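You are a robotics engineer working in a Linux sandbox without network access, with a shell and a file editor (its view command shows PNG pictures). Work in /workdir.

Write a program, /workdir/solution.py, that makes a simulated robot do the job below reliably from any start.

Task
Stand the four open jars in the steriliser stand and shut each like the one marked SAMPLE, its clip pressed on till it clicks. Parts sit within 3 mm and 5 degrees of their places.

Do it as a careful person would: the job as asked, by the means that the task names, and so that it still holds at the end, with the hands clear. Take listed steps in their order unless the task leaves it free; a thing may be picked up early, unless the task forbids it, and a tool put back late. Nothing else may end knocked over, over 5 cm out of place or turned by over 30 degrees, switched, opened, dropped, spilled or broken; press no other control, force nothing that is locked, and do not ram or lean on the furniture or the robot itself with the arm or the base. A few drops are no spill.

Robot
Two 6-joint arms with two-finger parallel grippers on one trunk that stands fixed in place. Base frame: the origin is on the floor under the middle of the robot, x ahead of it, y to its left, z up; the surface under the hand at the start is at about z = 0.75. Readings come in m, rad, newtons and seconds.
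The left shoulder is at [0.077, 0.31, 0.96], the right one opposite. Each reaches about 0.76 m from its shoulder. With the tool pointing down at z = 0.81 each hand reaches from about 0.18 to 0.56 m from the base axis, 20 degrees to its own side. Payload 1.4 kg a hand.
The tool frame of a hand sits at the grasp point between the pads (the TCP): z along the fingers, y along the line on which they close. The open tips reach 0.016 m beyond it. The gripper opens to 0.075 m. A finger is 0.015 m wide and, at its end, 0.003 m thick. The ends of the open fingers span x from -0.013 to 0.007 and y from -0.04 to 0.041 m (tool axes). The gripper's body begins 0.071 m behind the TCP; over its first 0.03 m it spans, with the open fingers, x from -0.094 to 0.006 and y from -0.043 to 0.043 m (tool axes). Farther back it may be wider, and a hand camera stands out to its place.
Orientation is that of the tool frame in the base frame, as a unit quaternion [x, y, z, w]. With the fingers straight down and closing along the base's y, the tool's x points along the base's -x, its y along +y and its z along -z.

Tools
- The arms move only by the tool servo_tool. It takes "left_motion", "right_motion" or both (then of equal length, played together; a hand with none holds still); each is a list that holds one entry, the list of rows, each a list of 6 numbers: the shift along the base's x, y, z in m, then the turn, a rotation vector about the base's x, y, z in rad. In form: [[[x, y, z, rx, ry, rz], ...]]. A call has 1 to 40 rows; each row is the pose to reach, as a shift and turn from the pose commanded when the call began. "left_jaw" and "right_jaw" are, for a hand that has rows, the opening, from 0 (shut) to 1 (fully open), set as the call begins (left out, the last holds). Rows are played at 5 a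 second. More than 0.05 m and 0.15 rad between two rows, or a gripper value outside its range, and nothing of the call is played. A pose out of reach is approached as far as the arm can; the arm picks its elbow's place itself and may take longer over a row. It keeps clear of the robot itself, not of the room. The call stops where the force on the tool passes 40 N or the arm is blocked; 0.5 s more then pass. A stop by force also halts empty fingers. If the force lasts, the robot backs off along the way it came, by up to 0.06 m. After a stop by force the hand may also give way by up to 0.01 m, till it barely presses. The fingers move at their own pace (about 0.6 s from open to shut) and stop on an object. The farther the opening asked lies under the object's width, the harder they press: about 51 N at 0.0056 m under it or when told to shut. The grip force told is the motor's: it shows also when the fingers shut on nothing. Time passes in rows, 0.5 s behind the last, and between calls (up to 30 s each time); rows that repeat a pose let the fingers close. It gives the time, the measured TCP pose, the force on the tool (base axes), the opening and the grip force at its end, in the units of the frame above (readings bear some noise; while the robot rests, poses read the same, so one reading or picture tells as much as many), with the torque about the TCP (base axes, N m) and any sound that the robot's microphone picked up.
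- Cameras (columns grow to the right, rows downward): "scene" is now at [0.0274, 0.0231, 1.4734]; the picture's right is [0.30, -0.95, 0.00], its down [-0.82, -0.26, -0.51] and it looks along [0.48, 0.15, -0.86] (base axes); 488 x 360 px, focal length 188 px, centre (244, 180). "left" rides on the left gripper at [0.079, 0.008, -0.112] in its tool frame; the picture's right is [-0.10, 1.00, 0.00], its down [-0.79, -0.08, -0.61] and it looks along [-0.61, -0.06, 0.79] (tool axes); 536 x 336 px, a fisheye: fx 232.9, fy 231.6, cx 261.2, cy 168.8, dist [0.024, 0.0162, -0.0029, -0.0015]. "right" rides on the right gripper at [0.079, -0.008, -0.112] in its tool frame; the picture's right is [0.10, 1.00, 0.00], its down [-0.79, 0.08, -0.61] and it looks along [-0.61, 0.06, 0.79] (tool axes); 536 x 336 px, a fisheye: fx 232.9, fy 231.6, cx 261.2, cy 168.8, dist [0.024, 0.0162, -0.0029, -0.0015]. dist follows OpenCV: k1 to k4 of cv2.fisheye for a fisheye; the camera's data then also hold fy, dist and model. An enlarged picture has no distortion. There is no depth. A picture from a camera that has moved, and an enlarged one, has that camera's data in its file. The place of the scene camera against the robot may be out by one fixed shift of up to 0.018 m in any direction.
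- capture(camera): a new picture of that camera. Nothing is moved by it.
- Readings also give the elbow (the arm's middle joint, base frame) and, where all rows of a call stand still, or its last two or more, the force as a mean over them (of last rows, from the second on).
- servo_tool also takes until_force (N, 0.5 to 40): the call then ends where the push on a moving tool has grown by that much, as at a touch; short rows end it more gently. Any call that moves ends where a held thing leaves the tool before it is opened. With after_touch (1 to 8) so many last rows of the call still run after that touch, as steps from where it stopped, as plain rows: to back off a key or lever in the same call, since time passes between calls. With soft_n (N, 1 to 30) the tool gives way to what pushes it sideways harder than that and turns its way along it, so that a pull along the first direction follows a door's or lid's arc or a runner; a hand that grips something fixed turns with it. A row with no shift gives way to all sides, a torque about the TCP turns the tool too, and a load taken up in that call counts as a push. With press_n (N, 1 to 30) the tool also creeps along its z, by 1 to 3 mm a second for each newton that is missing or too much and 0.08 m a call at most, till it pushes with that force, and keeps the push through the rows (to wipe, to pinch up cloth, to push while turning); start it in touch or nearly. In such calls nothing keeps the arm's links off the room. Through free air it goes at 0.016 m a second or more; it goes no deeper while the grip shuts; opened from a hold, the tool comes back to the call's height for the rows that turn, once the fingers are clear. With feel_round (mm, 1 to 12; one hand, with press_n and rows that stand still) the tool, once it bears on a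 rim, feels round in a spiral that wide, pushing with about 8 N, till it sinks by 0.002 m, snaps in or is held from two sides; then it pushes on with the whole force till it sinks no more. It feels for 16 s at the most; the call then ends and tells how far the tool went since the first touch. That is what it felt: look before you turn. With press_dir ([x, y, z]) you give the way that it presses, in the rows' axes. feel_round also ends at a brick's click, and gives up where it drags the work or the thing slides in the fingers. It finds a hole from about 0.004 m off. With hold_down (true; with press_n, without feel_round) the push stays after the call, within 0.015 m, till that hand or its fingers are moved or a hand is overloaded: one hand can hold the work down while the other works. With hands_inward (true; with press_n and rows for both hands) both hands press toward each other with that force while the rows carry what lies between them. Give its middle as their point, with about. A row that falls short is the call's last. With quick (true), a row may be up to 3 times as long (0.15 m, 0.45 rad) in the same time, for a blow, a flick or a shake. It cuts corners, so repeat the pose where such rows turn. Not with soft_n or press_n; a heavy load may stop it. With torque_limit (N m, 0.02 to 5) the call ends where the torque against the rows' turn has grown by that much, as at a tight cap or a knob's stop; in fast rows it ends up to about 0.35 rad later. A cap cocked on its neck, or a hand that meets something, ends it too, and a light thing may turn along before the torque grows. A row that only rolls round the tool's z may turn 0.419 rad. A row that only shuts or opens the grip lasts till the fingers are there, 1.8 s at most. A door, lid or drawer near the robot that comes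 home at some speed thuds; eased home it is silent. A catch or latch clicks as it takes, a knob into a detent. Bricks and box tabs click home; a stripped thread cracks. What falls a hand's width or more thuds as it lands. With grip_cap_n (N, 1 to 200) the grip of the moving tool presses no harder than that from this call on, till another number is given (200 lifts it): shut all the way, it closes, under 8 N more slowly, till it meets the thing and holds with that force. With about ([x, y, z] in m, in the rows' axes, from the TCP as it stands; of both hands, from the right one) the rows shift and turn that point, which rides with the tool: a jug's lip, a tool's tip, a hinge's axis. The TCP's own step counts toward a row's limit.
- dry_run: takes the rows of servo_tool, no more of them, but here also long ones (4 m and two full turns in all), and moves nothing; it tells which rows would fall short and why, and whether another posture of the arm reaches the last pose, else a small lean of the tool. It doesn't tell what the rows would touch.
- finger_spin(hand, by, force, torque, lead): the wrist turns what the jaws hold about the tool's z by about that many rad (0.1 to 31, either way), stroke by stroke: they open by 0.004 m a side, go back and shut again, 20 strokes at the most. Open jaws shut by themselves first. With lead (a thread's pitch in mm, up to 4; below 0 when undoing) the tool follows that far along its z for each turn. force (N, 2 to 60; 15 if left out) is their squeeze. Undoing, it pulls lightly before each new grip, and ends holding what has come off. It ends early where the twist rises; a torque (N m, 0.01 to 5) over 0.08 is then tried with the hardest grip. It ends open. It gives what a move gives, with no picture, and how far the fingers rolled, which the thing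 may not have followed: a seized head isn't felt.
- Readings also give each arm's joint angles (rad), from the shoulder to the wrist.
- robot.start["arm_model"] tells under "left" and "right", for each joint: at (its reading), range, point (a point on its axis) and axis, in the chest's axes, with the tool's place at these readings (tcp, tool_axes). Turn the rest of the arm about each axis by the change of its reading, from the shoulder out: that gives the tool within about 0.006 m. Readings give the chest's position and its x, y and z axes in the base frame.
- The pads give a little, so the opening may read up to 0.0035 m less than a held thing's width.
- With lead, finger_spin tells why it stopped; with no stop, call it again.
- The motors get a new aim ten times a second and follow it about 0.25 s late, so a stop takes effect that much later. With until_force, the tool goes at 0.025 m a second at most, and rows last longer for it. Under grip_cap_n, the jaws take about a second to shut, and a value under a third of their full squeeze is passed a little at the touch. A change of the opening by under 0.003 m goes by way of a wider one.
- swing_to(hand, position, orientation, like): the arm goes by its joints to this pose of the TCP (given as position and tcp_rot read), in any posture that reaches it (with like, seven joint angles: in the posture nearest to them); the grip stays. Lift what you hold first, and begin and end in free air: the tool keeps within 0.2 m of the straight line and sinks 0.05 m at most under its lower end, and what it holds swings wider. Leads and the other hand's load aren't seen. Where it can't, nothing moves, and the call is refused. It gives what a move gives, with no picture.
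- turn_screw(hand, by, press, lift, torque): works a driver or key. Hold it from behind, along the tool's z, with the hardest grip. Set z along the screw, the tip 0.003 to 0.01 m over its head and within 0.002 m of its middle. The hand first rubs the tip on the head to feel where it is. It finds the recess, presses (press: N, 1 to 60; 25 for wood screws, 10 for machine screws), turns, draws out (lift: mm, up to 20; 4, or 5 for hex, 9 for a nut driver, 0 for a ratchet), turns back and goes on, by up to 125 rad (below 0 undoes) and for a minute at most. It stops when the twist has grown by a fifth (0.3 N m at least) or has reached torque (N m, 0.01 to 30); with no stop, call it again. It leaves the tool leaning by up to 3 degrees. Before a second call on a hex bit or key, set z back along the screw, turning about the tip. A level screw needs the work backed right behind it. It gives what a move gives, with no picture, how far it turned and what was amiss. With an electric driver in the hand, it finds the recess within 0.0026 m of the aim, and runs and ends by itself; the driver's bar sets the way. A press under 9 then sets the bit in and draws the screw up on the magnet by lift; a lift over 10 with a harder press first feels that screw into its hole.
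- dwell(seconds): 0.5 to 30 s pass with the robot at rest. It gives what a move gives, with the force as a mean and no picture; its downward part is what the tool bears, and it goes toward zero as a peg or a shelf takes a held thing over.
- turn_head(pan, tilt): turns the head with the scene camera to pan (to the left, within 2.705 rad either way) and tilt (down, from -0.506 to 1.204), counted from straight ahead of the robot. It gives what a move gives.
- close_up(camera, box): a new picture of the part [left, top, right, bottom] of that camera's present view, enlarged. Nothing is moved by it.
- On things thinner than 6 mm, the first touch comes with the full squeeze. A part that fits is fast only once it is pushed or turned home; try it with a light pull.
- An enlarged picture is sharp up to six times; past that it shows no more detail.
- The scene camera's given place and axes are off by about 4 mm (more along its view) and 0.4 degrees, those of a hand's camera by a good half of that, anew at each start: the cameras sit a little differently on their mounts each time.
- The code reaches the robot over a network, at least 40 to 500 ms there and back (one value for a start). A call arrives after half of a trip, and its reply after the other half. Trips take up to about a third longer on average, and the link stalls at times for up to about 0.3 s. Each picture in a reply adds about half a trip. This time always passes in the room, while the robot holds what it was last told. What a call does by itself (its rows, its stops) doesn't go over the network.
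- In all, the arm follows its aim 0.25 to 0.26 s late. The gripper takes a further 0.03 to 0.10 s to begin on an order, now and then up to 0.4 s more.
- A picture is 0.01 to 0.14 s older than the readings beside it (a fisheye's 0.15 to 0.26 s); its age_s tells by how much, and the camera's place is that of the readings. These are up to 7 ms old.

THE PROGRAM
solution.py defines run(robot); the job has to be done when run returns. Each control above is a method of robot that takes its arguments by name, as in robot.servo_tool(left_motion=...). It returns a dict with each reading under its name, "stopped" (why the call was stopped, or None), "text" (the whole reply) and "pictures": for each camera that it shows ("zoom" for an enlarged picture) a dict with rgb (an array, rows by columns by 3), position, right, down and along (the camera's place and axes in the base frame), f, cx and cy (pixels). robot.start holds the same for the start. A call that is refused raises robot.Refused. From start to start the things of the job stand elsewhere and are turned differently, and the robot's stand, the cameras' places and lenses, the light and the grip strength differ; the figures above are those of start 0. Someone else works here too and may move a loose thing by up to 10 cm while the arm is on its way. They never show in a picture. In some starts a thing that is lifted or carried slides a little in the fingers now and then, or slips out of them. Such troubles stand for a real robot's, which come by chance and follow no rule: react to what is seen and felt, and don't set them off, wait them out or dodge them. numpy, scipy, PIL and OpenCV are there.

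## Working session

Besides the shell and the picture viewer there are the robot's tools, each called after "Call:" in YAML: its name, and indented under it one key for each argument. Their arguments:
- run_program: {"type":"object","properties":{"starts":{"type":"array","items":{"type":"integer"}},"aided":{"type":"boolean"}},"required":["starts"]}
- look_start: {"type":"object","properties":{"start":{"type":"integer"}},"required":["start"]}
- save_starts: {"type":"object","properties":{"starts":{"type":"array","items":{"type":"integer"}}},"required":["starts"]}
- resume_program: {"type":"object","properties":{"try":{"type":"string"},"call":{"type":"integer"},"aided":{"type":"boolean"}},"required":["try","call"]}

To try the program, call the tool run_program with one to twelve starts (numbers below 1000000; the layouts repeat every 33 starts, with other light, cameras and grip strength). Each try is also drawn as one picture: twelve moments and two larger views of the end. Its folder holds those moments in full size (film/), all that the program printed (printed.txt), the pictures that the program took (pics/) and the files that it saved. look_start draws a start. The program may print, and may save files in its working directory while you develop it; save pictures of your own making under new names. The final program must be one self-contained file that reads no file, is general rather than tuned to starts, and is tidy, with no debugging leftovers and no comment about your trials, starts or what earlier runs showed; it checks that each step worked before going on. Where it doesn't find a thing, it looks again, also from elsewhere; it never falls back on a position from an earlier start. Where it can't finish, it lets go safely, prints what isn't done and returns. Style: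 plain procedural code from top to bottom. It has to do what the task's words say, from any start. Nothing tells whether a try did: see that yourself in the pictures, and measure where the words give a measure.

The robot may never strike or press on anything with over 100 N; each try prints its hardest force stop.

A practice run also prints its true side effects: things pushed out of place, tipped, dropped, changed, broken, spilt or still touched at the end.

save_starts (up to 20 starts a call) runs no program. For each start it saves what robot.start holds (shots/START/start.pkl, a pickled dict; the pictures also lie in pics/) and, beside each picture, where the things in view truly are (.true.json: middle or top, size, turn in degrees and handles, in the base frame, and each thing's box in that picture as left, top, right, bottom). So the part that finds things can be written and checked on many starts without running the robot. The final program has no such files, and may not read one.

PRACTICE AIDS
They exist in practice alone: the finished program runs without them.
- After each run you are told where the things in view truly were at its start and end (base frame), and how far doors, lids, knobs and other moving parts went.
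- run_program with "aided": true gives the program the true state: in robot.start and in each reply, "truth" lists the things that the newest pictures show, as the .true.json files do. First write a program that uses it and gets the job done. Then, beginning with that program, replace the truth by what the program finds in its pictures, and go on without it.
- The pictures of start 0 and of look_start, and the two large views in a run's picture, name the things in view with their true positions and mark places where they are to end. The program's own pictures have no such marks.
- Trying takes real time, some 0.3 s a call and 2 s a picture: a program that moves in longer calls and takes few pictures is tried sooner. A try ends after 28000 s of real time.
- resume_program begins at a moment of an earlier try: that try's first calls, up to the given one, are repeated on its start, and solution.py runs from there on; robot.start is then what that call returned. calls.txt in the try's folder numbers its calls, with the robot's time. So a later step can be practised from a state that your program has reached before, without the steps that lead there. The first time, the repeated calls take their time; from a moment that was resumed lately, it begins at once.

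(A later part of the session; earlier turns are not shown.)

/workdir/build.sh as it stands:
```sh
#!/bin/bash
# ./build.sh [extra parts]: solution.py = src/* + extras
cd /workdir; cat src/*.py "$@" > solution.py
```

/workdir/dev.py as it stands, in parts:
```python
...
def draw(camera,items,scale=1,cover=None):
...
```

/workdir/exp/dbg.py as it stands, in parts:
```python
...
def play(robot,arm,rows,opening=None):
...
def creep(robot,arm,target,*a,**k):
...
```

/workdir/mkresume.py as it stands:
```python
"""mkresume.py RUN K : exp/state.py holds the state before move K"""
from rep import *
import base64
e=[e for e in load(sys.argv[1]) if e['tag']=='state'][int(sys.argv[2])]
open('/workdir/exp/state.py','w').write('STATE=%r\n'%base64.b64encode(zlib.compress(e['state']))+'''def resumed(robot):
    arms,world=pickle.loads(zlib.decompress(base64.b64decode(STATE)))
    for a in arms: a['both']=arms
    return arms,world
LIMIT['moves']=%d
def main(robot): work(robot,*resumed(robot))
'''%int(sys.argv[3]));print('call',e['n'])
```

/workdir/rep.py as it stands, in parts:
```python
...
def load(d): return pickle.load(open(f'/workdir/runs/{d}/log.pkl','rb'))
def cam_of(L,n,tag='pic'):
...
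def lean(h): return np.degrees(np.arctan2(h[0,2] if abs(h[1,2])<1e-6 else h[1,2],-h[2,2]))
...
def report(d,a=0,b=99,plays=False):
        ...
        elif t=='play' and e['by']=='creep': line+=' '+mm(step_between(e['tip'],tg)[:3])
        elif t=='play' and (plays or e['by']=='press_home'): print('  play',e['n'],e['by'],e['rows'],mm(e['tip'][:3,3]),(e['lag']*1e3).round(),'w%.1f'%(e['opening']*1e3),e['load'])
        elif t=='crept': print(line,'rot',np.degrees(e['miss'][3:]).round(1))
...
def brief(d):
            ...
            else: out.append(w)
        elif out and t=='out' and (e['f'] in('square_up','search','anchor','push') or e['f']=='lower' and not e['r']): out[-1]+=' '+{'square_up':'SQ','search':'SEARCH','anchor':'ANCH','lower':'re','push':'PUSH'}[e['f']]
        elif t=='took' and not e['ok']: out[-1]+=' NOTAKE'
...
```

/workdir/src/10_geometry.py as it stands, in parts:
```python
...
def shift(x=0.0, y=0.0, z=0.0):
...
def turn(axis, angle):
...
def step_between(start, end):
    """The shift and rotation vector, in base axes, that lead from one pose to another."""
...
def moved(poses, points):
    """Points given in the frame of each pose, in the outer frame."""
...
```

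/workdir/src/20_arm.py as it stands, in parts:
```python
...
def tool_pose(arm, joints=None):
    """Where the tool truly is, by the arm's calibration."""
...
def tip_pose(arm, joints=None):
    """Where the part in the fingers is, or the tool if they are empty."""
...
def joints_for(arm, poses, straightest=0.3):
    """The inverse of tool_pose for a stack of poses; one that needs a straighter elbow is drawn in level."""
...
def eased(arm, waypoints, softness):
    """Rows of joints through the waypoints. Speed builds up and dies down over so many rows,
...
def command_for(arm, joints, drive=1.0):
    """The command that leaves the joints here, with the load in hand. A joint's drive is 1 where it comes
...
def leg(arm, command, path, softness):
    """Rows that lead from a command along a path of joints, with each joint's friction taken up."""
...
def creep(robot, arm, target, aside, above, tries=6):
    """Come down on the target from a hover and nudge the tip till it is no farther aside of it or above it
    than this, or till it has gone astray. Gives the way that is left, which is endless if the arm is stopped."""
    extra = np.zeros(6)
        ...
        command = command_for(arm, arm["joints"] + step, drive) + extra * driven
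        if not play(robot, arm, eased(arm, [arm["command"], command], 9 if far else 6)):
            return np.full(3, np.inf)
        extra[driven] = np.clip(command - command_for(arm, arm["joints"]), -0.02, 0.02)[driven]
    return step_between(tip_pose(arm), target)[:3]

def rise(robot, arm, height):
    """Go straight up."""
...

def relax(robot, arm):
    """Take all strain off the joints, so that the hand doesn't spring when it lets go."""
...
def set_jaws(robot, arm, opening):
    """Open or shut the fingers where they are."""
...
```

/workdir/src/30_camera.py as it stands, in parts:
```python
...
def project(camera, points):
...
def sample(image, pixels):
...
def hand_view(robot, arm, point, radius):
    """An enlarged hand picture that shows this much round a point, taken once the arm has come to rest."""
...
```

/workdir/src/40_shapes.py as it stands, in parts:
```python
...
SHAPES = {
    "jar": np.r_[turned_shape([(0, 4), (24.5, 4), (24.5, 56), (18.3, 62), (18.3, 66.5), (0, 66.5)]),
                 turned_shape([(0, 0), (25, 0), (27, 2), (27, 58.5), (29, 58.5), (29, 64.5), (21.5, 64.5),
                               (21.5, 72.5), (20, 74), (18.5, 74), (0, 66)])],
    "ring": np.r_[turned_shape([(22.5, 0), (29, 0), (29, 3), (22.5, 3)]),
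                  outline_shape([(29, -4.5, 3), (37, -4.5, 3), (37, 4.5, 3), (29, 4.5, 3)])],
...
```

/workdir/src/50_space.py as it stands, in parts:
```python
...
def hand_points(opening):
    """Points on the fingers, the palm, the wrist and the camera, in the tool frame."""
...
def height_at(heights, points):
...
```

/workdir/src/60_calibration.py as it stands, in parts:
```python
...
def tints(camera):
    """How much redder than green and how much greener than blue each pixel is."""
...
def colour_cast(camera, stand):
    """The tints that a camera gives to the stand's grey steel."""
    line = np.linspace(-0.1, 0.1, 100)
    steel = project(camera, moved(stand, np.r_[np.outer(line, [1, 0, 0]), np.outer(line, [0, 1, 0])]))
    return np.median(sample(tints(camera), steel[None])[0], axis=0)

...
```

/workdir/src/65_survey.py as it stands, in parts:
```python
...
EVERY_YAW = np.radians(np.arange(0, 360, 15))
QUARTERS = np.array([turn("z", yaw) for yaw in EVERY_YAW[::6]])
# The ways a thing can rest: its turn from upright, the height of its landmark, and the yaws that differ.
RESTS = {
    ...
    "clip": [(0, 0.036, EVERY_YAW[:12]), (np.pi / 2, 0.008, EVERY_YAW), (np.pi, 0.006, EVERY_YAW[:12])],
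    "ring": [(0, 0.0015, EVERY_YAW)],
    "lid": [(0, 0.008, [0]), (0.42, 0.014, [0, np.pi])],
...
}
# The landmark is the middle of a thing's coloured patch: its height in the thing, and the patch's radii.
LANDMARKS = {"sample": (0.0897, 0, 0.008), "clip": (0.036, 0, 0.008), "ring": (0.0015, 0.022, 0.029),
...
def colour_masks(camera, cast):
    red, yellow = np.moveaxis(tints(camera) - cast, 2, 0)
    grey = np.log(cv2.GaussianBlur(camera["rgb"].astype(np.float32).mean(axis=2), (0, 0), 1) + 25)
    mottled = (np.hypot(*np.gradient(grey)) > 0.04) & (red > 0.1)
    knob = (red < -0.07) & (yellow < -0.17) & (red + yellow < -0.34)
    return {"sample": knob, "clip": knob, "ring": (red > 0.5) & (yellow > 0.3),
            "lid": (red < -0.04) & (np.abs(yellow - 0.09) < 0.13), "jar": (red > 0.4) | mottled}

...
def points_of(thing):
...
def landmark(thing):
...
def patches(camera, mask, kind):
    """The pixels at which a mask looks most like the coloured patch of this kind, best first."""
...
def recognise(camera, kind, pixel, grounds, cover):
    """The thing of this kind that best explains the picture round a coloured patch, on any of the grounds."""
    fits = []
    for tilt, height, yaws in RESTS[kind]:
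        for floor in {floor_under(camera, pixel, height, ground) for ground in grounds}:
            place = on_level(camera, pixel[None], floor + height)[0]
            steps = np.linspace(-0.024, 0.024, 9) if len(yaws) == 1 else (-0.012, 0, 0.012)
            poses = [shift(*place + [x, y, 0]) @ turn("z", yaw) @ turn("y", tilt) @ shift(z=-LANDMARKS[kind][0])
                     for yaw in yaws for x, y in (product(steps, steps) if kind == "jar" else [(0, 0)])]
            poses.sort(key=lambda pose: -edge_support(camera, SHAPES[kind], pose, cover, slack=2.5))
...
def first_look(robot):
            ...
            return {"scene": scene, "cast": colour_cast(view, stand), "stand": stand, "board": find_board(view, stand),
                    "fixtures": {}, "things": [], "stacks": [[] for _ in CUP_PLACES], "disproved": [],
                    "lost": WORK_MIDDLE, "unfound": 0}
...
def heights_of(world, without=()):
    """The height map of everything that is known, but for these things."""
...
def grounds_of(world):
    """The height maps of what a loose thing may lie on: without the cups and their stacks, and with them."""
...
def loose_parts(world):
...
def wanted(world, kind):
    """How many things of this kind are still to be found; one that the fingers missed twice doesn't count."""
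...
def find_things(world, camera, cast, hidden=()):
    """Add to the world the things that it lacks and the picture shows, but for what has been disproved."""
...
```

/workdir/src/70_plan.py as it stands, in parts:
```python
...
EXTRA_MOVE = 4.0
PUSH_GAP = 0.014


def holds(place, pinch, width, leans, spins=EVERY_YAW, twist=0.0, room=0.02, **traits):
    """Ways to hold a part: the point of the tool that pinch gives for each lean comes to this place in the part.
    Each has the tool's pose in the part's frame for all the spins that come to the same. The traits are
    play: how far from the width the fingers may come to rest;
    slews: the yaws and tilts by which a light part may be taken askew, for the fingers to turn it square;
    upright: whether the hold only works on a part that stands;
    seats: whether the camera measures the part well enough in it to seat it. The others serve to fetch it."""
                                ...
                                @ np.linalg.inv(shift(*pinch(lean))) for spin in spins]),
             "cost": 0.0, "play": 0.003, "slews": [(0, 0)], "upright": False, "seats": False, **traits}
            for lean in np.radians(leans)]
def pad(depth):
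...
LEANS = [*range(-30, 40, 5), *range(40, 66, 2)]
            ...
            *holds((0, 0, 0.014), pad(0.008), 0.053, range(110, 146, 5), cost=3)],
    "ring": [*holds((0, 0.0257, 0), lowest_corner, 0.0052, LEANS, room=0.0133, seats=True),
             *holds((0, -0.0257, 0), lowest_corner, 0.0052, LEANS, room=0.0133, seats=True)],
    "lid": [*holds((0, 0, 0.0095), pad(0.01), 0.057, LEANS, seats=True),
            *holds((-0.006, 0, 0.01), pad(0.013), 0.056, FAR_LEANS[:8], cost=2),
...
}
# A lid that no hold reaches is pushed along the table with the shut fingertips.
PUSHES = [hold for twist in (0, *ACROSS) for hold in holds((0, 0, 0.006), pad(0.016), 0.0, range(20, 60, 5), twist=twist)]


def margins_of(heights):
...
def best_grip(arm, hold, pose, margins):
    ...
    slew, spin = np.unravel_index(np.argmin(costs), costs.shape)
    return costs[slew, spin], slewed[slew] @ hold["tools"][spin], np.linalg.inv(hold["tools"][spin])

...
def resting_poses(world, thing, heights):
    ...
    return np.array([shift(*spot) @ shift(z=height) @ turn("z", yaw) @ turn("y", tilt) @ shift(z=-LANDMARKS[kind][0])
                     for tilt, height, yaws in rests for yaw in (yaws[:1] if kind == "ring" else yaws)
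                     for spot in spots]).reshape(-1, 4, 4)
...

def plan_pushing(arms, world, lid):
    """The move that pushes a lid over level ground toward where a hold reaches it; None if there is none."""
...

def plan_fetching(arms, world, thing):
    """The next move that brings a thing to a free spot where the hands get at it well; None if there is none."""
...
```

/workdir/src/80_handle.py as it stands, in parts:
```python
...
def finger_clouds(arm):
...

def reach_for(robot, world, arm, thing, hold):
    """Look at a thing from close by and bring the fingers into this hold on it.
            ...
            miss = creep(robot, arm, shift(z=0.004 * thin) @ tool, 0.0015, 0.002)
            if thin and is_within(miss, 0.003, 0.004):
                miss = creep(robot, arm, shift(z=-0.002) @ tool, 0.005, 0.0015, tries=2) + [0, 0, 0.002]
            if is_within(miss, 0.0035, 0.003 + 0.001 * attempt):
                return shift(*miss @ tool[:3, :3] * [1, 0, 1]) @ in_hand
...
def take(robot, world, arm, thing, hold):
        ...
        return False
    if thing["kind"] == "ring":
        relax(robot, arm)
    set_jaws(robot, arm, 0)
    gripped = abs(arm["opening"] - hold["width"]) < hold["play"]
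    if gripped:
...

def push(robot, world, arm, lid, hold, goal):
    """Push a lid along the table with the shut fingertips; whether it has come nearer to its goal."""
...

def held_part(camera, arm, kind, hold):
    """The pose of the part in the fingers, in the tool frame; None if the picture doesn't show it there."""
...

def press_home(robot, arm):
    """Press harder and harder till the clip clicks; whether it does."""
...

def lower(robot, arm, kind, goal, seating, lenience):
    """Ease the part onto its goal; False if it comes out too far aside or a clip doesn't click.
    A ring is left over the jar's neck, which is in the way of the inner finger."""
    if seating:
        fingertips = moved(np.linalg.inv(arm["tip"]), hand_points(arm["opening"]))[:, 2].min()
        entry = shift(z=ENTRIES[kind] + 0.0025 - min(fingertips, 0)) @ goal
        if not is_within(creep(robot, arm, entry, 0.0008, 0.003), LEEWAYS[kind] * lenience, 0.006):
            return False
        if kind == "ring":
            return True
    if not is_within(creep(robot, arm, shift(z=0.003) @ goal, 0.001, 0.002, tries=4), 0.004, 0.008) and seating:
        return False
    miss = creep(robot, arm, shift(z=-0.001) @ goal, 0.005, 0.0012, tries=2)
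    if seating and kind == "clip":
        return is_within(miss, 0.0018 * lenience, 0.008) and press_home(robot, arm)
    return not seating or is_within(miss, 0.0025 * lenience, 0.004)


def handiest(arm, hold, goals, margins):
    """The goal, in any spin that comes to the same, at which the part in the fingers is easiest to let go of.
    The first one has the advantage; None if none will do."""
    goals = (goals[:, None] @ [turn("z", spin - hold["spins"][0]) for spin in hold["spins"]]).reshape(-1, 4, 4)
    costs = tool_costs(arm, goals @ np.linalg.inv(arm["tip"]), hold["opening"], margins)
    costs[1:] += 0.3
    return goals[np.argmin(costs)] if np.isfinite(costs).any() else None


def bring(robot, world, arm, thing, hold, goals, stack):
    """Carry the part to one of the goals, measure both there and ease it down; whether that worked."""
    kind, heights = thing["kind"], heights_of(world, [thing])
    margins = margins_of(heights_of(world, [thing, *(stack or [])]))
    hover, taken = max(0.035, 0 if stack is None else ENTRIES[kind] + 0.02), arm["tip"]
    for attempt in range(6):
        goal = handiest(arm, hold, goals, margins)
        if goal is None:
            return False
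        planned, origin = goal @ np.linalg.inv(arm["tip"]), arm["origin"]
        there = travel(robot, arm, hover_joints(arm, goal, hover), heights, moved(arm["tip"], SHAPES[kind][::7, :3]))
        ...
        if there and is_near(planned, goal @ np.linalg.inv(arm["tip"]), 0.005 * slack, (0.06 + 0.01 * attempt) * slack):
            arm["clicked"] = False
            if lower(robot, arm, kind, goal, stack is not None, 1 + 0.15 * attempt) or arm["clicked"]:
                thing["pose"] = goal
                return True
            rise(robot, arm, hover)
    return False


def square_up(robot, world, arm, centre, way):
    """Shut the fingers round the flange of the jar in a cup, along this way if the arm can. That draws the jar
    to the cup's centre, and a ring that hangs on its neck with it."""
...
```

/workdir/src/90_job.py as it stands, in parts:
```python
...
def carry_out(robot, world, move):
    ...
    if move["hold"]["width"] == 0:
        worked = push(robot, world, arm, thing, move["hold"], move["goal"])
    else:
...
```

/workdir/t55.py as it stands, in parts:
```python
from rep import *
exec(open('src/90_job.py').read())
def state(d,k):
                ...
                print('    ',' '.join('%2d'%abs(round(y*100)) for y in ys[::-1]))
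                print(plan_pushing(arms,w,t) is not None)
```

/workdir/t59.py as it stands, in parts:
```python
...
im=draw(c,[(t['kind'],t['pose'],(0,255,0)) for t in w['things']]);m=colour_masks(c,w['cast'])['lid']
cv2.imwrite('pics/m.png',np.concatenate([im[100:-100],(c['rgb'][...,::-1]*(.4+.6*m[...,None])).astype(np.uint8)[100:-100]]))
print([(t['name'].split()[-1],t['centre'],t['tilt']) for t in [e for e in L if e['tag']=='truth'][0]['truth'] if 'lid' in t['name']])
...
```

```bash
cd /workdir && cat > t60.py <<'E'
from t55 import *
arms,w=state(sys.argv[1],int(sys.argv[2]))
t=max((t for t in loose_parts(w) if t['kind']=='lid'),key=lambda t:t['pose'][0,3]);p=t['pose'][:3,3];print(p)
print([(q['kind'],q['pose'][:2,3].round(3)) for q in w['things'] if np.linalg.norm(q['pose'][:2,3]-p[:2])<.22])
h=heights_of(w,[t]);mg=margins_of(h)
xs=p[0]+np.arange(-.03,.021,.005);ys=p[1]+np.arange(-.16,.121,.01)
for x in xs[::-1]:
    P=np.array([shift(x,y,p[2]) for y in ys[::-1]])
    c=cost_table(arms,'lid',P,mg).min(axis=1);free=[height_at(h,moved(q,SHAPES['lid'][::5,:3])).max()<.756 for q in P]
    print('%.3f'%x,' '.join(' #' if not f else '%2.0f'%v if np.isfinite(v) else ' .' for v,f in zip(c,free)))
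print('     ',' '.join('%2d'%abs(round(y*100)) for y in ys[::-1]))
wl=margins_of(heights_of(w))
for yaw in EVERY_YAW:
    way=turn('z',yaw)[:3,0];best=min(tool_costs(a,shift(*-way*(0.029+PUSH_GAP))@t['pose']@q['tools'],0.,wl).min() for a in arms for q in PUSHES)
    print(round(np.degrees(yaw)),'%.1f'%best,end='; ')
print()
for r in (0,.01,.018):
  for tw in (0,*ACROSS):
    H=holds((-r,0,0.018),pad(0.016),0.0,range(20,66,2),twist=tw)
    c=[(tool_costs(a,t['pose']@q['tools'],0.,mg).min(),a['name'],round(lean(q['tools'][0]))) for a in arms for q in H];print('top',r,round(tw,1),min(c),sum(np.isfinite(x[0]) for x in c))
E
python3 t60.py 027_start111 0;python3 t60.py 027_start111 3 | head -16; python3 t60.py 027_start100 1
```

```text
[ 0.733  -0.1607  0.7506]
[('sample', array([ 0.616, -0.227])), ('clip', array([ 0.561, -0.032])), ('clip', array([0.738, 0.037])), ('lid', array([ 0.733, -0.161]))]
0.753  .  .  .  .  .  .  .  .  .  .  .  .  .  .  .  .  .  .  .  .  .  .  .  .  .  .  .  .  .
0.748  .  .  .  .  .  .  .  .  .  .  .  .  .  .  .  .  .  .  .  .  .  .  .  .  .  .  .  .  .
0.743  .  .  .  .  .  .  .  .  .  .  .  .  .  .  .  .  .  .  .  .  .  .  .  . 10  9  9  9  9
0.738  .  .  .  .  .  .  .  .  .  .  .  .  .  .  .  .  .  .  .  .  .  .  .  .  9  9  6  6  6
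0.733  .  .  .  .  .  .  .  .  .  .  .  .  .  .  .  .  .  .  .  .  .  .  .  6  6  6  5  5  5
0.728  .  .  .  .  .  .  .  .  .  .  .  .  .  .  .  .  .  .  .  .  .  .  .  .  .  5  5  4  4
0.723  .  .  .  .  .  .  .  .  .  . 10  .  .  .  .  .  .  .  .  .  .  .  .  .  .  4  4  4  3
0.718  #  #  #  #  #  #  #  #  #  #  #  #  #  #  #  #  #  #  #  #  #  #  #  #  #  .  4  4  2
0.713  #  #  #  #  #  #  #  #  #  #  #  #  #  #  #  #  #  #  #  #  #  #  #  #  #  #  4  4  3
0.708  #  #  #  #  #  #  #  #  #  #  #  #  #  #  #  #  #  #  #  #  #  #  #  #  #  #  5  4  4
0.703  #  #  #  #  #  #  #  #  #  #  #  #  #  #  #  #  #  #  #  #  #  #  #  #  #  #  .  4  4
       4  5  6  7  8  9 10 11 12 13 14 15 16 17 18 19 20 21 22 23 24 25 26 27 28 29 30 31 32
0 inf; 15 inf; 30 inf; 45 inf; 60 inf; 75 inf; 90 inf; 105 inf; 120 inf; 135 inf; 150 inf; 165 inf; 180 inf; 195 inf; 210 inf; 225 inf; 240 inf; 255 inf; 270 inf; 285 5.7; 300 inf; 315 inf; 330 inf; 345 inf; 
top 0 0 (np.float64(inf), 'left', 20) 0
top 0 1.6 (np.float64(6.138082694630947), 'right', 44) 1
top 0 -1.6 (np.float64(inf), 'left', 20) 0
top 0.01 0 (np.float64(inf), 'left', 20) 0
top 0.01 1.6 (np.float64(inf), 'left', 20) 0
top 0.01 -1.6 (np.float64(inf), 'left', 20) 0
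top 0.018 0 (np.float64(inf), 'left', 20) 0
top 0.018 1.6 (np.float64(inf), 'left', 20) 0
top 0.018 -1.6 (np.float64(inf), 'left', 20) 0
[ 0.733  -0.1607  0.7506]
[('sample', array([ 0.616, -0.227])), ('clip', array([ 0.561, -0.032])), ('clip', array([0.74 , 0.037])), ('lid', array([ 0.733, -0.161]))]
0.753  .  .  .  .  .  .  .  .  .  .  .  .  .  .  .  .  .  .  .  .  .  .  .  .  .  .  .  .  .
0.748  .  .  .  .  .  .  .  .  .  .  .  .  .  .  .  .  .  .  .  .  .  .  .  .  .  .  .  .  .
0.743  .  .  .  .  .  .  .  .  .  .  .  .  .  .  .  .  .  .  .  .  .  .  .  . 10  9  9  9  9
0.738  .  .  .  .  .  .  .  .  .  .  .  .  .  .  .  .  .  .  .  .  .  .  .  .  9  9  6  6  6
0.733  .  .  .  .  .  .  .  .  .  .  .  .  .  .  .  .  .  .  .  .  .  .  .  6  6  6  5  5  5
0.728  .  .  .  .  .  .  .  .  .  .  .  .  .  .  .  .  .  .  .  .  .  .  .  .  .  5  5  4  4
0.723  .  .  .  .  .  .  .  .  .  . 10  .  .  .  .  .  .  .  .  .  .  .  .  .  .  4  4  4  3
0.718  #  #  #  #  #  #  #  #  #  #  #  #  #  #  #  #  #  #  #  #  #  #  #  #  #  .  4  4  2
0.713  #  #  #  #  #  #  #  #  #  #  #  #  #  #  #  #  #  #  #  #  #  #  #  #  #  #  4  4  3
0.708  #  #  #  #  #  #  #  #  #  #  #  #  #  #  #  #  #  #  #  #  #  #  #  #  #  #  5  4  4
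0.703  #  #  #  #  #  #  #  #  #  #  #  #  #  #  #  #  #  #  #  #  #  #  #  #  #  #  .  4  4
       4  5  6  7  8  9 10 11 12 13 14 15 16 17 18 19 20 21 22 23 24 25 26 27 28 29 30 31 32
0 inf; 15 inf; 30 inf; 45 inf; 60 inf; 75 inf; 90 inf; 105 inf; 120 inf; 135 inf; 150 inf; 165 inf; 180 inf; 195 inf; 210 inf; 225 inf; 240 inf; 255 inf; 270 inf; 285 5.7; 300 inf; 315 inf; 330 inf; 345 inf; 
top 0 0 (np.float64(inf), 'left', 20) 0
[ 0.6843 -0.0335  0.751 ]
[('clip', array([ 0.556, -0.203])), ('clip', array([ 0.692, -0.229])), ('lid', array([ 0.684, -0.034]))]
0.704  .  .  .  .  .  .  .  .  .  .  .  .  .  .  .  .  .  .  .  . 10 10 10 10  .  .  .  .  #
0.699 10  .  .  .  .  .  .  .  .  .  .  .  .  .  .  .  .  . 10  9  9  9  7  9 10  .  .  .  #
0.694  9  .  .  .  .  .  .  .  .  .  .  .  .  .  .  .  .  9  7  6  7  7  6  9  9  .  .  #  #
0.689 10  .  .  .  .  .  .  .  .  .  .  .  .  .  . 10  9  7  6  7  6  6  5  8  7  .  .  #  #
0.684  .  .  .  .  .  .  .  .  .  .  .  .  .  . 10  7  6  6  5  6  6  5  5  7  6  .  .  #  #
0.679  .  .  .  .  .  .  .  .  .  .  .  .  .  9  7  6  6  5  5  5  5  5  5  5  6  9  .  #  #
0.674  6  .  .  .  .  .  .  .  .  .  .  .  9  7  6  5  5  5  5  5  5  5  4  6  6  9  #  #  #
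0.669  5 10  . 12  .  .  .  .  .  .  .  .  .  .  5  5  5  5  4  4  8  4  4  5  4  9  #  #  #
0.664  #  #  #  #  #  #  #  #  #  #  #  #  #  #  #  #  #  #  #  #  #  #  #  #  #  #  #  #  #
0.659  #  #  #  #  #  #  #  #  #  #  #  #  #  #  #  #  #  #  #  #  #  #  #  #  #  #  #  #  #
0.654  #  #  #  #  #  #  #  #  #  #  #  #  #  #  #  #  #  #  #  #  #  #  #  #  #  #  #  #  #
       9  8  7  6  5  4  3  2  1  0  1  2  3  4  5  6  7  8  9 10 11 12 13 14 15 16 17 18 19
0 inf; 15 inf; 30 4.7; 45 4.7; 60 4.5; 75 5.0; 90 5.3; 105 5.4; 120 5.8; 135 inf; 150 inf; 165 inf; 180 inf; 195 inf; 210 inf; 225 inf; 240 inf; 255 inf; 270 inf; 285 inf; 300 inf; 315 5.2; 330 6.3; 345 inf; 
top 0 0 (np.float64(inf), 'left', 20) 0
top 0 1.6 (np.float64(5.502628917119425), 'right', 46) 4
top 0 -1.6 (np.float64(3.531706103615986), 'right', 46) 17
top 0.01 0 (np.float64(5.99279588499129), 'right', 50) 1
top 0.01 1.6 (np.float64(5.300909433207622), 'right', 48) 7
top 0.01 -1.6 (np.float64(3.3775068952262894), 'right', 44) 18
top 0.018 0 (np.float64(4.683936839984181), 'right', 50) 2
top 0.018 1.6 (np.float64(4.024427396792674), 'right', 38) 6
top 0.018 -1.6 (np.float64(3.12264642102922), 'right', 40) 17
```

```bash
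cd /workdir && cp -r src /tmp/src_bak4 && python3 - <<'E'
import re
def sub(f,a,b):
    s=open('src/'+f).read();assert s.count(a)==1,(f,a,s.count(a));open('src/'+f,'w').write(s.replace(a,b))
# contact while creeping
sub('20_arm.py','''than this, or till it has gone astray. Gives the way that is left, which is endless if the arm is stopped."""''',
 '''than this, or till it has gone astray. Gives the way that is left, which is endless if something stops it."""''')
sub('20_arm.py','''        if not play(robot, arm, eased(arm, [arm["command"], command], 9 if far else 6)):
            return np.full(3, np.inf)
''','''        played = play(robot, arm, eased(arm, [arm["command"], command], 9 if far else 6))
        if not played or miss[2] < -0.009 and step_between(tip_pose(arm), target)[2] < 0.7 * miss[2]:
            return np.full(3, np.inf)
''')
# colours
sub('60_calibration.py','''    """The tints that a camera gives to the stand's grey steel."""
    line = np.linspace(-0.1, 0.1, 100)
    steel = project(camera, moved(stand, np.r_[np.outer(line, [1, 0, 0]), np.outer(line, [0, 1, 0])]))
    return np.median(sample(tints(camera), steel[None])[0], axis=0)''','''    """The tints that a camera gives to the stand's grey steel, where that is neither dark nor burnt out."""
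    line = np.linspace(-0.1, 0.1, 100)
    steel = project(camera, moved(stand, np.r_[np.outer(line, [1, 0, 0]), np.outer(line, [0, 1, 0])]))
    ranked = np.argsort(np.abs(sample(camera["rgb"], steel[None])[0].mean(axis=1) - 170))
    return np.median(sample(tints(camera), steel[None, ranked[:100]])[0], axis=0)''')
sub('65_survey.py','''    grey = np.log(cv2.GaussianBlur(camera["rgb"].astype(np.float32).mean(axis=2), (0, 0), 1) + 25)
    mottled = (np.hypot(*np.gradient(grey)) > 0.04) & (red > 0.1)
''','''    grey = cv2.GaussianBlur(camera["rgb"].astype(np.float32).mean(axis=2), (0, 0), 1)
    mottled = (np.hypot(*np.gradient(np.log(grey + 25))) > 0.04) & (red > 0.1)
''')
sub('65_survey.py','''(np.abs(yellow - 0.09) < 0.13), "jar"''','''(np.abs(yellow - 0.09) < 0.13) & (grey < 225), "jar"''')
sub('65_survey.py','''"ring": [(0, 0.0015, EVERY_YAW)],''','''"ring": [(0, 0.0015, EVERY_YAW), (0.44, 0.014, EVERY_YAW)],''')
# holds
sub('70_plan.py','''PUSH_GAP = 0.014
''','')
sub('70_plan.py','''    play: how far from the width the fingers may come to rest;
''','''    play: how far from the width the fingers may come to rest;
    aside: how far aside the open fingers come down, to draw a light part over as they shut;
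''')
sub('70_plan.py','''"cost": 0.0, "play": 0.003, "slews"''','''"cost": 0.0, "play": 0.003, "aside": 0.0, "slews"''')
sub('70_plan.py','''    "ring": [*holds((0, 0.0257, 0), lowest_corner, 0.0052, LEANS, room=0.0133, seats=True),
             *holds((0, -0.0257, 0), lowest_corner, 0.0052, LEANS, room=0.0133, seats=True)],
''','''    "ring": [hold for side in (1, -1) for hold in holds((0, 0.0257 * side, 0), lowest_corner, 0.0052, LEANS,
                                                        room=0.0228, aside=0.005 * side, seats=True)],
''')
sub('70_plan.py','''# A lid that no hold reaches is pushed along the table with the shut fingertips.
PUSHES = [hold for twist in (0, *ACROSS) for hold in holds((0, 0, 0.006), pad(0.016), 0.0, range(20, 60, 5), twist=twist)]
''','''# A lid that no hold reaches is dragged along the table with the shut fingertips on its top.
DRAGS = [hold for twist in (0, *ACROSS)
         for hold in holds((-0.008, 0, 0.015), pad(0.019), 0.0, range(20, 60, 4), twist=twist, room=0)]
''')
sub('70_plan.py','''    return costs[slew, spin], slewed[slew] @ hold["tools"][spin], np.linalg.inv(hold["tools"][spin])''',
'''    tool = hold["tools"][spin]
    return costs[slew, spin], slewed[slew] @ tool @ shift(y=hold["aside"]), np.linalg.inv(tool)''')
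s=open('src/70_plan.py').read();a=s.index('def plan_pushing');b=s.index('def plan_fetching')
s=s[:a]+'''def plan_dragging(arms, world, lid):
    """The move that drags a lid over level ground to where a hold reaches it; None if there is none."""
    heights, moves = heights_of(world, [lid]), []
    margins, lengths = margins_of(heights), np.arange(0.01, 0.12, 0.01)
    goals = np.array([shift(length * np.cos(yaw), length * np.sin(yaw)) @ lid["pose"]
                      for yaw in EVERY_YAW for length in lengths])
    blocked = height_at(heights, moved(goals, SHAPES["lid"][::5, :3])).max(axis=1) > landmark(lid)[2]
    onward = 2 * cost_table(arms, "lid", goals, margins).min(axis=1).reshape(len(EVERY_YAW), -1) + 50 * lengths
    for arm, drag in product(arms, DRAGS):
        cost, _, in_hand = best_grip(arm, drag, lid["pose"], margins)
        hold = dict(drag, tools=np.linalg.inv(in_hand)[None])
        along = np.where(blocked, np.inf, hold_costs(arm, hold, goals, margins)[:, 0]).reshape(onward.shape)
        totals = cost + np.maximum.accumulate(along, axis=1) + onward
        moves.append({"cost": totals.min(), "thing": lid, "arm": arm, "hold": hold, "goal": goals[np.argmin(totals)],
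                      "stack": None})
    return min((move for move in moves if np.isfinite(move["cost"])), key=lambda move: move["cost"], default=None)


'''+s[b:].replace('plan_pushing','plan_dragging')
open('src/70_plan.py','w').write(s)
# handling
sub('80_handle.py','''            if thin and is_within(miss, 0.003, 0.004):
                miss = creep(robot, arm, shift(z=-0.002) @ tool, 0.005, 0.0015, tries=2) + [0, 0, 0.002]
''','''            if thin and is_within(miss, 0.003, 0.004):
                miss = slip_under(robot, arm, tool)
''')
sub('80_handle.py','''def reach_for(''','''def slip_under(robot, arm, tool):
    """Bring the fingertips below a ring's wall. The inner one first comes down on the rack's rail,
    and slips off it as the fingers half shut. Gives the way that is left to this pose of the tool."""
    creep(robot, arm, shift(z=-0.0005) @ tool, 0.005, 0.002, tries=2)
    set_jaws(robot, arm, 0.0095)
    return creep(robot, arm, shift(z=-0.001) @ tool, 0.005, 0.001, tries=2) + [0, 0, 0.001]


def reach_for(''')
sub('80_handle.py','''    if thing["kind"] == "ring":
        relax(robot, arm)
    set_jaws(robot, arm, 0)
''','''    set_jaws(robot, arm, 0)
''')
s=open('src/80_handle.py').read();a=s.index('def push(');b=s.index('def held_part')
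s=s[:a]+'''def drag(robot, world, arm, lid, hold, goal):
    """Drag a lid along the table with the shut fingertips; whether it has come nearer to its goal."""
    way = (goal - lid["pose"])[:3, 3]
    if reach_for(robot, world, arm, lid, hold) is None:
        return False
    press(robot, arm, 3)
    path = joints_for(arm, [shift(*step) for step in np.linspace(0, way, 4)] @ tool_pose(arm))
    play(robot, arm, leg(arm, arm["command"], path, 12))
    relax(robot, arm)
    rise(robot, arm, 0.045)
    goal = lid["pose"] = shift(*way) @ lid["pose"]
    return confirm(robot, world, arm, lid, 0.008) and is_near(lid["pose"], goal, np.linalg.norm(way) / 2, np.inf)


'''+s[b:]
a=s.index('def press_home');b=s.index('def handiest')
s=s[:a]+'''def lower(robot, arm, kind, goal, seating, lenience):
    """Ease the part onto its goal; False if it comes out too far aside of a seat.
    A ring is left over the jar's neck, which is in the way of the inner finger."""
    if seating:
        fingertips = moved(np.linalg.inv(arm["tip"]), hand_points(arm["opening"]))[:, 2].min()
        entry = shift(z=ENTRIES[kind] + 0.0025 - min(fingertips, 0)) @ goal
        if not is_within(creep(robot, arm, entry, 0.0008, 0.003), LEEWAYS[kind] * lenience, 0.006):
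            return False
        if kind == "ring":
            return True
    miss = creep(robot, arm, shift(z=0.003) @ goal, 0.001, 0.002, tries=4)
    if not (is_within(miss, 0.004, 0.008) if seating else np.isfinite(miss).all()):
        return not seating
    miss = creep(robot, arm, shift(z=-0.001) @ goal, 0.005, 0.0012, tries=2)
    return not seating or is_within(miss, 0.0025 * lenience, 0.008 if kind == "clip" else 0.004)


def press_home(robot, arm):
    """Press the clip on, if need be again once it has settled flat between open fingers; whether it clicks."""
    for force in (4, 6):
        press(robot, arm, force)
        relax(robot, arm)
        if arm["clicked"]:
            return True
        set_jaws(robot, arm, arm["opening"] + 0.005)
        set_jaws(robot, arm, 0)
    return arm["clicked"]


def clip_offset(robot, arm, stack):
    """How far the clip in the fingers is from the axis of the stack that it rests on."""
    clip = {"kind": "clip", "pose": tip_pose(arm)}
    camera = dict(hand_view(robot, arm, clip["pose"][:3, 3], 0.06), trimmed=False)
    return clip["pose"][:3, 3] - stack_foot(camera, stack, clip["pose"], [*finger_clouds(arm), points_of(clip)])


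'''+s[b:]
open('src/80_handle.py','w').write(s)
sub('80_handle.py','''            arm["clicked"] = False
            if lower(robot, arm, kind, goal, stack is not None, 1 + 0.15 * attempt) or arm["clicked"]:
                thing["pose"] = goal
                return True
            rise(robot, arm, hover)
''','''            arm["clicked"] = False
            aim = goal @ shift(x=-drift - 0.003 * planned[:3, 2] @ goal[:3, 0]) if snapping else goal
            down = lower(robot, arm, kind, aim, stack is not None, 1 + 0.15 * attempt)
            if arm["clicked"] or down and (not snapping or press_home(robot, arm)):
                thing["pose"] = goal
                return True
            if down:
                drift = np.clip(drift + 0.7 * clip_offset(robot, arm, stack) @ goal[:3, 0], -0.004, 0.004)
            rise(robot, arm, hover)
''')
sub('80_handle.py','''    """Carry the part to one of the goals, measure both there and ease it down; whether that worked."""
''','''    """Carry the part to one of the goals, measure both there and ease it down; whether that worked.
    A clip drifts along the lid as a leaning wrist gives under the push, so it is set down short by as much."""
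''')
sub('80_handle.py','''+ 0.02), arm["tip"]
''','''+ 0.02), arm["tip"]
    snapping, drift = kind == "clip" and stack is not None, 0.0
''')
sub('20_arm.py','''def relax(robot, arm):''','''def press(robot, arm, force):
    """Push straight down with this force."""
    arm["load"] = -force
    play(robot, arm, eased(arm, [arm["command"], command_for(arm, arm["joints"])], 3))


def relax(robot, arm):''')
sub('90_job.py','worked = push(','worked = drag(')
for f in ('exp/dbg.py','rep.py'):
    s=open(f).read().replace("'push'","'drag'").replace("'PUSH'","'DRAG'").replace("e['by']=='press_home'","e['by']=='press'");open(f,'w').write(s)
s=open('exp/dbg.py').read().replace("'lower','drag'","'lower','press_home','clip_offset','drag'");open('exp/dbg.py','w').write(s)
s=open('rep.py').read().replace("or e['f']=='lower' and not e['r'])","or e['f'] in('lower','press_home') and not e['r'])").replace("'lower':'re',","'lower':'re','press_home':'NOCLICK',");open('rep.py','w').write(s)
E
sed -i 's/for arm, drag in product(arms, DRAGS)/for arm, touch in product(arms, DRAGS)/; s/best_grip(arm, drag, /best_grip(arm, touch, /; s/hold = dict(drag, /hold = dict(touch, /' src/70_plan.py
./build.sh; python3 lint.py; cat > t61.py <<'E'
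from t55 import *
for d,k in (('027_start100',1),('027_start113',4),('027_start111',3)):
    arms,w=state(d,k);t=max((t for t in loose_parts(w) if t['kind']=='lid'),key=lambda t:t['pose'][0,3]);t0=time.time();m=plan_dragging(arms,w,t)
    print(d,t['pose'][:3,3],m and (m['goal'][:3,3],m['cost'],m['arm']['name'],m['hold']['tools'][0][:3,:3].round(2).tolist()),time.time()-t0)
for d,k in (('027_start101',11),('027_start103',0)):
    arms,w=state(d,k);L=load(d);S=[e for e in L if e['tag']=='state'];n=[e['n'] for e in L if e['tag']=='view' and e['n']<=S[k]['n']][-1];c=cam_of(L,n,'view');c['pose']=w['scene']['pose']
    print(w['cast'],colour_cast(c,w['stand']))
    w['things']=[t for t in w['things'] if t['kind'] not in('ring','lid')];w['disproved']=[];find_things(w,c,colour_cast(c,w['stand']))
    print([(t['kind'],t['pose'][:3,3].round(3),t['pose'][:3,2].round(2),round(t['support'],2)) for t in w['things'] if t['kind'] in('ring','lid')])
E
python3 t61.py; python3 t42.py 027_start101 380 700 ring
```

```text
shadows joints_for {'lower'}
shadows patches {'level'}
unused local pad {'lean'}
shadows resting_poses {'spot'}
unused {'run', '_'}
long [872, 934, 974, 1039, 1154, 1200, 1279, 1440, 1538, 1722]
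027_start100 [ 0.6843 -0.0335  0.751 ] (array([ 0.6662, -0.1012,  0.751 ]), np.float64(18.138017286546614), 'right', [[-0.5, 0.58, 0.64], [0.87, 0.33, 0.37], [-0.0, 0.74, -0.67]]) 2.168609142303467
027_start113 [0.6956 0.0347 0.7509] (array([0.6706, 0.078 , 0.7509]), np.float64(18.771055413568238), 'right', [[-0.5, 0.58, 0.64], [0.87, 0.33, 0.37], [-0.0, 0.74, -0.67]]) 2.1239521503448486
027_start111 [ 0.733  -0.1607  0.7506] None 1.2916259765625
[ 0.0032 -0.0236] [ 0.0109 -0.018 ]
[('lid', array([ 0.532, -0.098,  0.762]), array([-0.01, -0.  ,  1.  ]), np.float64(0.69)), ('lid', array([ 0.301, -0.191,  0.762]), array([-0.,  0.,  1.]), np.float64(0.66)), ('lid', array([0.268, 0.021, 0.762]), array([-0.  , -0.01,  1.  ]), np.float64(0.55))]
[0.0559 0.0375] [0.049  0.0362]
[('ring', array([0.402, 0.421, 0.776]), array([-0.01,  0.01,  1.  ]), np.float64(0.86)), ('ring', array([0.476, 0.421, 0.776]), array([-0.01,  0.  ,  1.  ]), np.float64(0.85)), ('ring', array([0.327, 0.42 , 0.776]), array([0., 0., 1.]), np.float64(0.85)), ('ring', array([0.55 , 0.421, 0.776]), array([-0.01,  0.01,  1.  ]), np.float64(0.83)), ('lid', array([ 0.377, -0.313,  0.762]), array([-0.,  0.,  1.]), np.float64(0.76)), ('lid', array([ 0.356, -0.219,  0.762]), array([ 0.  , -0.01,  1.  ]), np.float64(0.75)), ('lid', array([ 0.645, -0.075,  0.75 ]), array([-0.01, -0.  ,  1.  ]), np.float64(0.65)), ('lid', array([ 0.265, -0.027,  0.761]), array([-0.39, -0.01,  0.92]), np.float64(0.45))]
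   383 ring [0.412 0.113 0.862] 1.0 2
   383 ring [0.549 0.526 0.777] 135.0 0
   389 ring [0.414 0.112 0.831] 3.0 0
# 8 398 ring left
   417 ring [0.547 0.545 0.776] 154.0 27
# 9 422 ring left
# 10 574 lid left
# 11 609 lid left
# 12 643 lid left
# 13 677 clip left
```

```bash
cd /workdir && cat > t62.py <<'E'
from t55 import *
d,k='027_start101',11
arms,w=state(d,k);L=load(d);S=[e for e in L if e['tag']=='state'];n=[e['n'] for e in L if e['tag']=='view' and e['n']<=S[k]['n']][-1];c=cam_of(L,n,'view');c['pose']=w['scene']['pose']
print([len(s) for s in w['stacks']],[(t['kind'],t['pose'][:3,3].round(3)) for t in w['things'] if t['kind']=='ring'],wanted(w,'ring'),[(t['kind'],t['pose'][:3,3].round(3)) for t in w['disproved']],w['fixtures'].keys())
m=colour_masks(c,w['cast'])['ring'];cov=np.zeros(m.shape,bool);T=[]
for px in patches(c,m,'ring'):
    t=recognise(c,'ring',px,grounds_of(w),cov);print(px,t['pose'][:3,3],t['pose'][:3,2],t['support']);T.append(t)
im=draw(c,[('ring',t['pose'],(0,255,0)) for t in T]);u=project(c,np.array([.547,.545,.776])).astype(int)
cv2.imwrite('pics/m.png',cv2.resize(np.concatenate([q[max(u[1]-70,0):u[1]+70,max(u[0]-90,0):u[0]+90] for q in (c['rgb'][...,::-1],im,np.dstack([m]*3).astype(np.uint8)*255)],1),None,fx=2.5,fy=2.5,interpolation=cv2.INTER_CUBIC))
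E
python3 t62.py
```

```text
[2, 3, 1, 2] [] 1 [('ring', array([0.55 , 0.536, 0.776]))] dict_keys(['block', 'rack'])
[603.8106 251.3491] [0.5026 0.2118 0.8395] [ 0.0266 -0.0008  0.9996] 0.8068345999196435
[694.3402 334.113 ] [0.41   0.1168 0.8384] [0.0237 0.0241 0.9994] 0.8269456094970656
[298.962  253.0703] [0.5434 0.5499 0.7898] [-0.4432 -0.0117  0.8963] 0.4720769136550097
[595.6382 344.4314] [0.4491 0.2322 0.7681] [-0.044  -0.0082  0.999 ] 0.6130849975984238
[563.0549 327.4297] [0.4592 0.256  0.7671] [-0.0135 -0.0708  0.9974] 0.5141418739640444
```

View /workdir/pics/m.png

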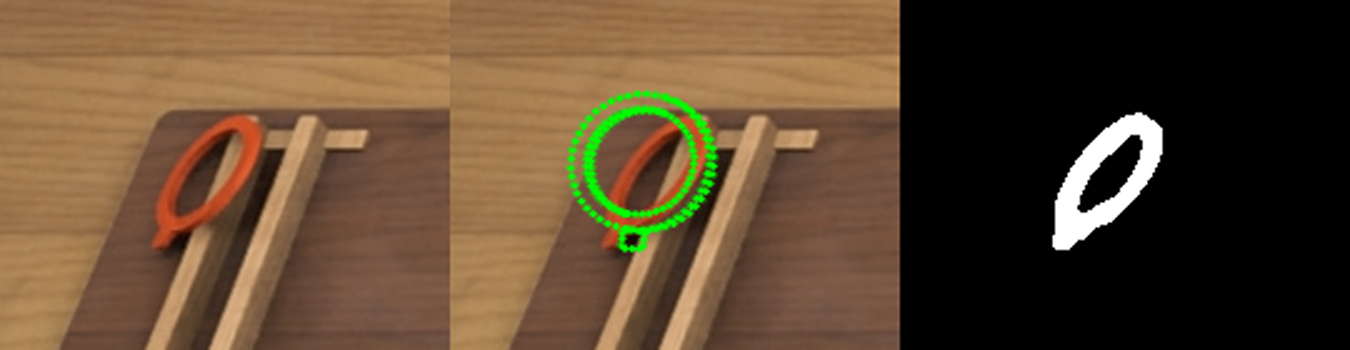

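```bash
cd /workdir && python3 - <<'E'
def sub(f,a,b):
    s=open('src/'+f).read();assert s.count(a)==1,(f,a,s.count(a));open('src/'+f,'w').write(s.replace(a,b))
sub('65_survey.py','''            steps = np.linspace(-0.024, 0.024, 9) if len(yaws) == 1 else (-0.012, 0, 0.012)
''','''            steps = [0] if kind != "jar" and not (kind == "ring" and tilt) else (-0.011, 0, 0.011)
            steps = np.linspace(-0.024, 0.024, 9) if kind == "jar" and not tilt else steps
''')
sub('65_survey.py','''for x, y in (product(steps, steps) if kind == "jar" else [(0, 0)])]''','''for x, y in product(steps, steps)]''')
E
time python3 t62.py
```

```text
[2, 3, 1, 2] [] 1 [('ring', array([0.55 , 0.536, 0.776]))] dict_keys(['block', 'rack'])
[603.8106 251.3491] [0.5026 0.2118 0.8395] [ 0.0266 -0.0008  0.9996] 0.8068345999196435
[694.3402 334.113 ] [0.41   0.1168 0.8384] [0.0237 0.0241 0.9994] 0.8269456094970656
[298.962  253.0703] [0.5381 0.5407 0.7886] [0.0196 0.4438 0.8959] 0.7068190339544044
[595.6382 344.4314] [0.4065 0.2171 0.8538] [ 0.1184 -0.3995  0.909 ] 0.627506092919397
[563.0549 327.4297] [0.407  0.219  0.8506] [ 0.2734 -0.3973  0.876 ] 0.5915242890401248
real	0m3.683s
user	0m3.549s
sys	0m0.107s
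```

```bash
cd /workdir && python3 - <<'E'
def sub(f,a,b):
    s=open('src/'+f).read();assert s.count(a)==1,(f,a,s.count(a));open('src/'+f,'w').write(s.replace(a,b))
s=open('src/65_survey.py').read();a=s.index('# The ways a thing can rest');b=s.index('# The landmark is')
s=s[:a]+'''# The ways a thing can rest: its turn from upright, the height of its landmark, the yaws that differ,
# and by how many steps its coloured patch may then be off the landmark.
RESTS = {
    "sample": [(0, 0.113, EVERY_YAW[:12], 0)],
    "clip": [(0, 0.036, EVERY_YAW[:12], 0), (np.pi / 2, 0.008, EVERY_YAW, 0), (np.pi, 0.006, EVERY_YAW[:12], 0)],
    "ring": [(0, 0.0015, EVERY_YAW, 0), (0.44, 0.014, EVERY_YAW, 1)],
    "lid": [(0, 0.008, [0], 0), (0.42, 0.014, [0, np.pi], 0)],
    "jar": [(0, 0.036, [0], 4), (np.radians(88), 0.028, EVERY_YAW, 1)],
}
'''+s[b:];open('src/65_survey.py','w').write(s)
sub('65_survey.py','''            steps = [0] if kind != "jar" and not (kind == "ring" and tilt) else (-0.011, 0, 0.011)
            steps = np.linspace(-0.024, 0.024, 9) if kind == "jar" and not tilt else steps
''','')
sub('65_survey.py','''    for tilt, height, yaws in RESTS[kind]:
''','''    for tilt, height, yaws, count in RESTS[kind]:
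        steps = np.arange(-count, count + 1) * (0.011 if tilt else 0.006)
''')
sub('70_plan.py','for tilt, height, yaws in rests for yaw','for tilt, height, yaws, _ in rests for yaw')
E
python3 t62.py | sed -n 4p; python3 mkresume.py 027_start112 12 1; ./build.sh exp/dbg.py exp/state.py
```

```text
[298.962  253.0703] [0.5381 0.5407 0.7886] [0.0196 0.4438 0.8959] 0.7068190339544044
call 610
```

Call:
resume_program:
  try: "027_start112"
  call: 610
  aided: true

```text
start 112: the program ran to its end; ended at 1279 s after 53 calls; force stops 0; side effects: none; picture: runs/029_start112/film.png
truly, at the start (base frame, m): steriliser stand middle [0.57, 0.011, 0.783], turned -2.0 degrees; ratatouille jar middle [0.669, 0.193, 0.791], turned 63.0 degrees; orange rubber ring middle [0.372, 0.387, 0.777], turned 89.0 degrees; glass jar lid middle [0.316, -0.245, 0.769], turned -65.0 degrees; ratatouille jar middle [0.317, 0.217, 0.799], turned 16.0 degrees; orange rubber ring middle [0.446, 0.387, 0.777], turned 104.0 degrees; glass jar lid middle [0.332, -0.337, 0.769], turned 14.0 degrees; ratatouille jar middle [0.342, 0.072, 0.799], turned 88.0 degrees; orange rubber ring middle [0.52, 0.386, 0.777], turned 119.0 degrees; glass jar lid middle [0.397, -0.048, 0.769], turned -127.0 degrees; ratatouille jar middle [0.532, 0.291, 0.799], turned 104.0 degrees; orange rubber ring middle [0.594, 0.385, 0.777], turned 134.0 degrees; glass jar lid middle [0.442, -0.243, 0.769], turned -91.0 degrees; steel spring clip middle [0.428, -0.342, 0.783], turned 100.0 degrees; steel spring clip middle [0.319, -0.015, 0.783], turned -69.0 degrees; steel spring clip middle [0.545, -0.159, 0.783], turned 27.0 degrees
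truly, at the end (base frame, m): steriliser stand middle [0.57, 0.012, 0.783], turned -2.0 degrees; ratatouille jar middle [0.617, -0.038, 0.803], turned 31.0 degrees; orange rubber ring middle [0.621, 0.058, 0.831], turned 61.0 degrees; glass jar lid middle [0.621, 0.058, 0.84], turned -19.0 degrees; ratatouille jar middle [0.525, 0.061, 0.803], turned 16.0 degrees; orange rubber ring middle [0.521, -0.034, 0.831], turned 60.0 degrees; glass jar lid middle [0.522, -0.034, 0.84], turned 74.0 degrees; ratatouille jar middle [0.62, 0.058, 0.803], turned 91.0 degrees; orange rubber ring middle [0.525, 0.061, 0.831], turned 104.0 degrees; glass jar lid middle [0.617, -0.038, 0.84], turned -128.0 degrees; ratatouille jar middle [0.521, -0.034, 0.803], turned 60.0 degrees; orange rubber ring middle [0.617, -0.038, 0.831], turned 102.0 degrees; glass jar lid middle [0.526, 0.062, 0.84], turned -46.0 degrees; steel spring clip middle [0.428, -0.342, 0.783], turned 100.0 degrees; steel spring clip middle [0.319, -0.015, 0.783], turned -69.0 degrees; steel spring clip middle [0.545, -0.159, 0.783], turned 27.0 degrees
```

```bash
cd /workdir && python3 rep.py 029_start112 | cut -c1-150; cat runs/029*/printed.txt; python3 mkresume.py 027_start100 1 2; ./build.sh exp/dbg.py exp/state.py
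```

```text
#0 n6 t0 clip right 48° [ 631. -203.  761.]->[619. -35. 819.] SEAT cost 6.5 cpu 1
  fit11 refit clip 0.65 (2.5 -6.0 -6.7|-6.6 3.4 -6.6)
  fit17 refit clip 0.65 (-1.0 0.1 0.5|-0.4 0.6 -0.9)
  creep (-1.3 0.8 -33.7) (-0.6 -0.2 -11.1) (-0.6 -0.1 -2.0) rot [ 0.2  0.7 -0.7]
  took True 16.8
  holes 27 (-0.3 1.3 0.6|0.3 -0.2 0.0)
  fit27 held_part clip 0.70 (1.3 2.7 1.2|3.9 -2.4 0.5)
  fit27 stack_foot None 0.40 (0.7 -0.8 0.3|0.0 0.0 0.0)
  fit33 held_part clip 0.64 (0.3 0.6 0.0|1.9 -0.9 -0.2)
  creep (-0.6 0.8 -32.6) (1.0 1.4 -8.2) (0.1 0.8 -2.2) (-0.3 -0.3 -2.2) (-0.3 -0.9 -2.1) rot [-2.3  1.3 -0.2]
  creep (-0.3 -0.9 -6.1) (-0.7 -1.0 -5.9) (-1.1 -2.1 -5.6) rot [-2.5  1.5 -0.2]
   lower True
  fit43 refit clip 0.62 (2.7 1.8 6.7|1.1 0.1 -0.1)
  put False (354.6 238.9 768.7) (-179.5 166.7 -50.0)
call 124
```

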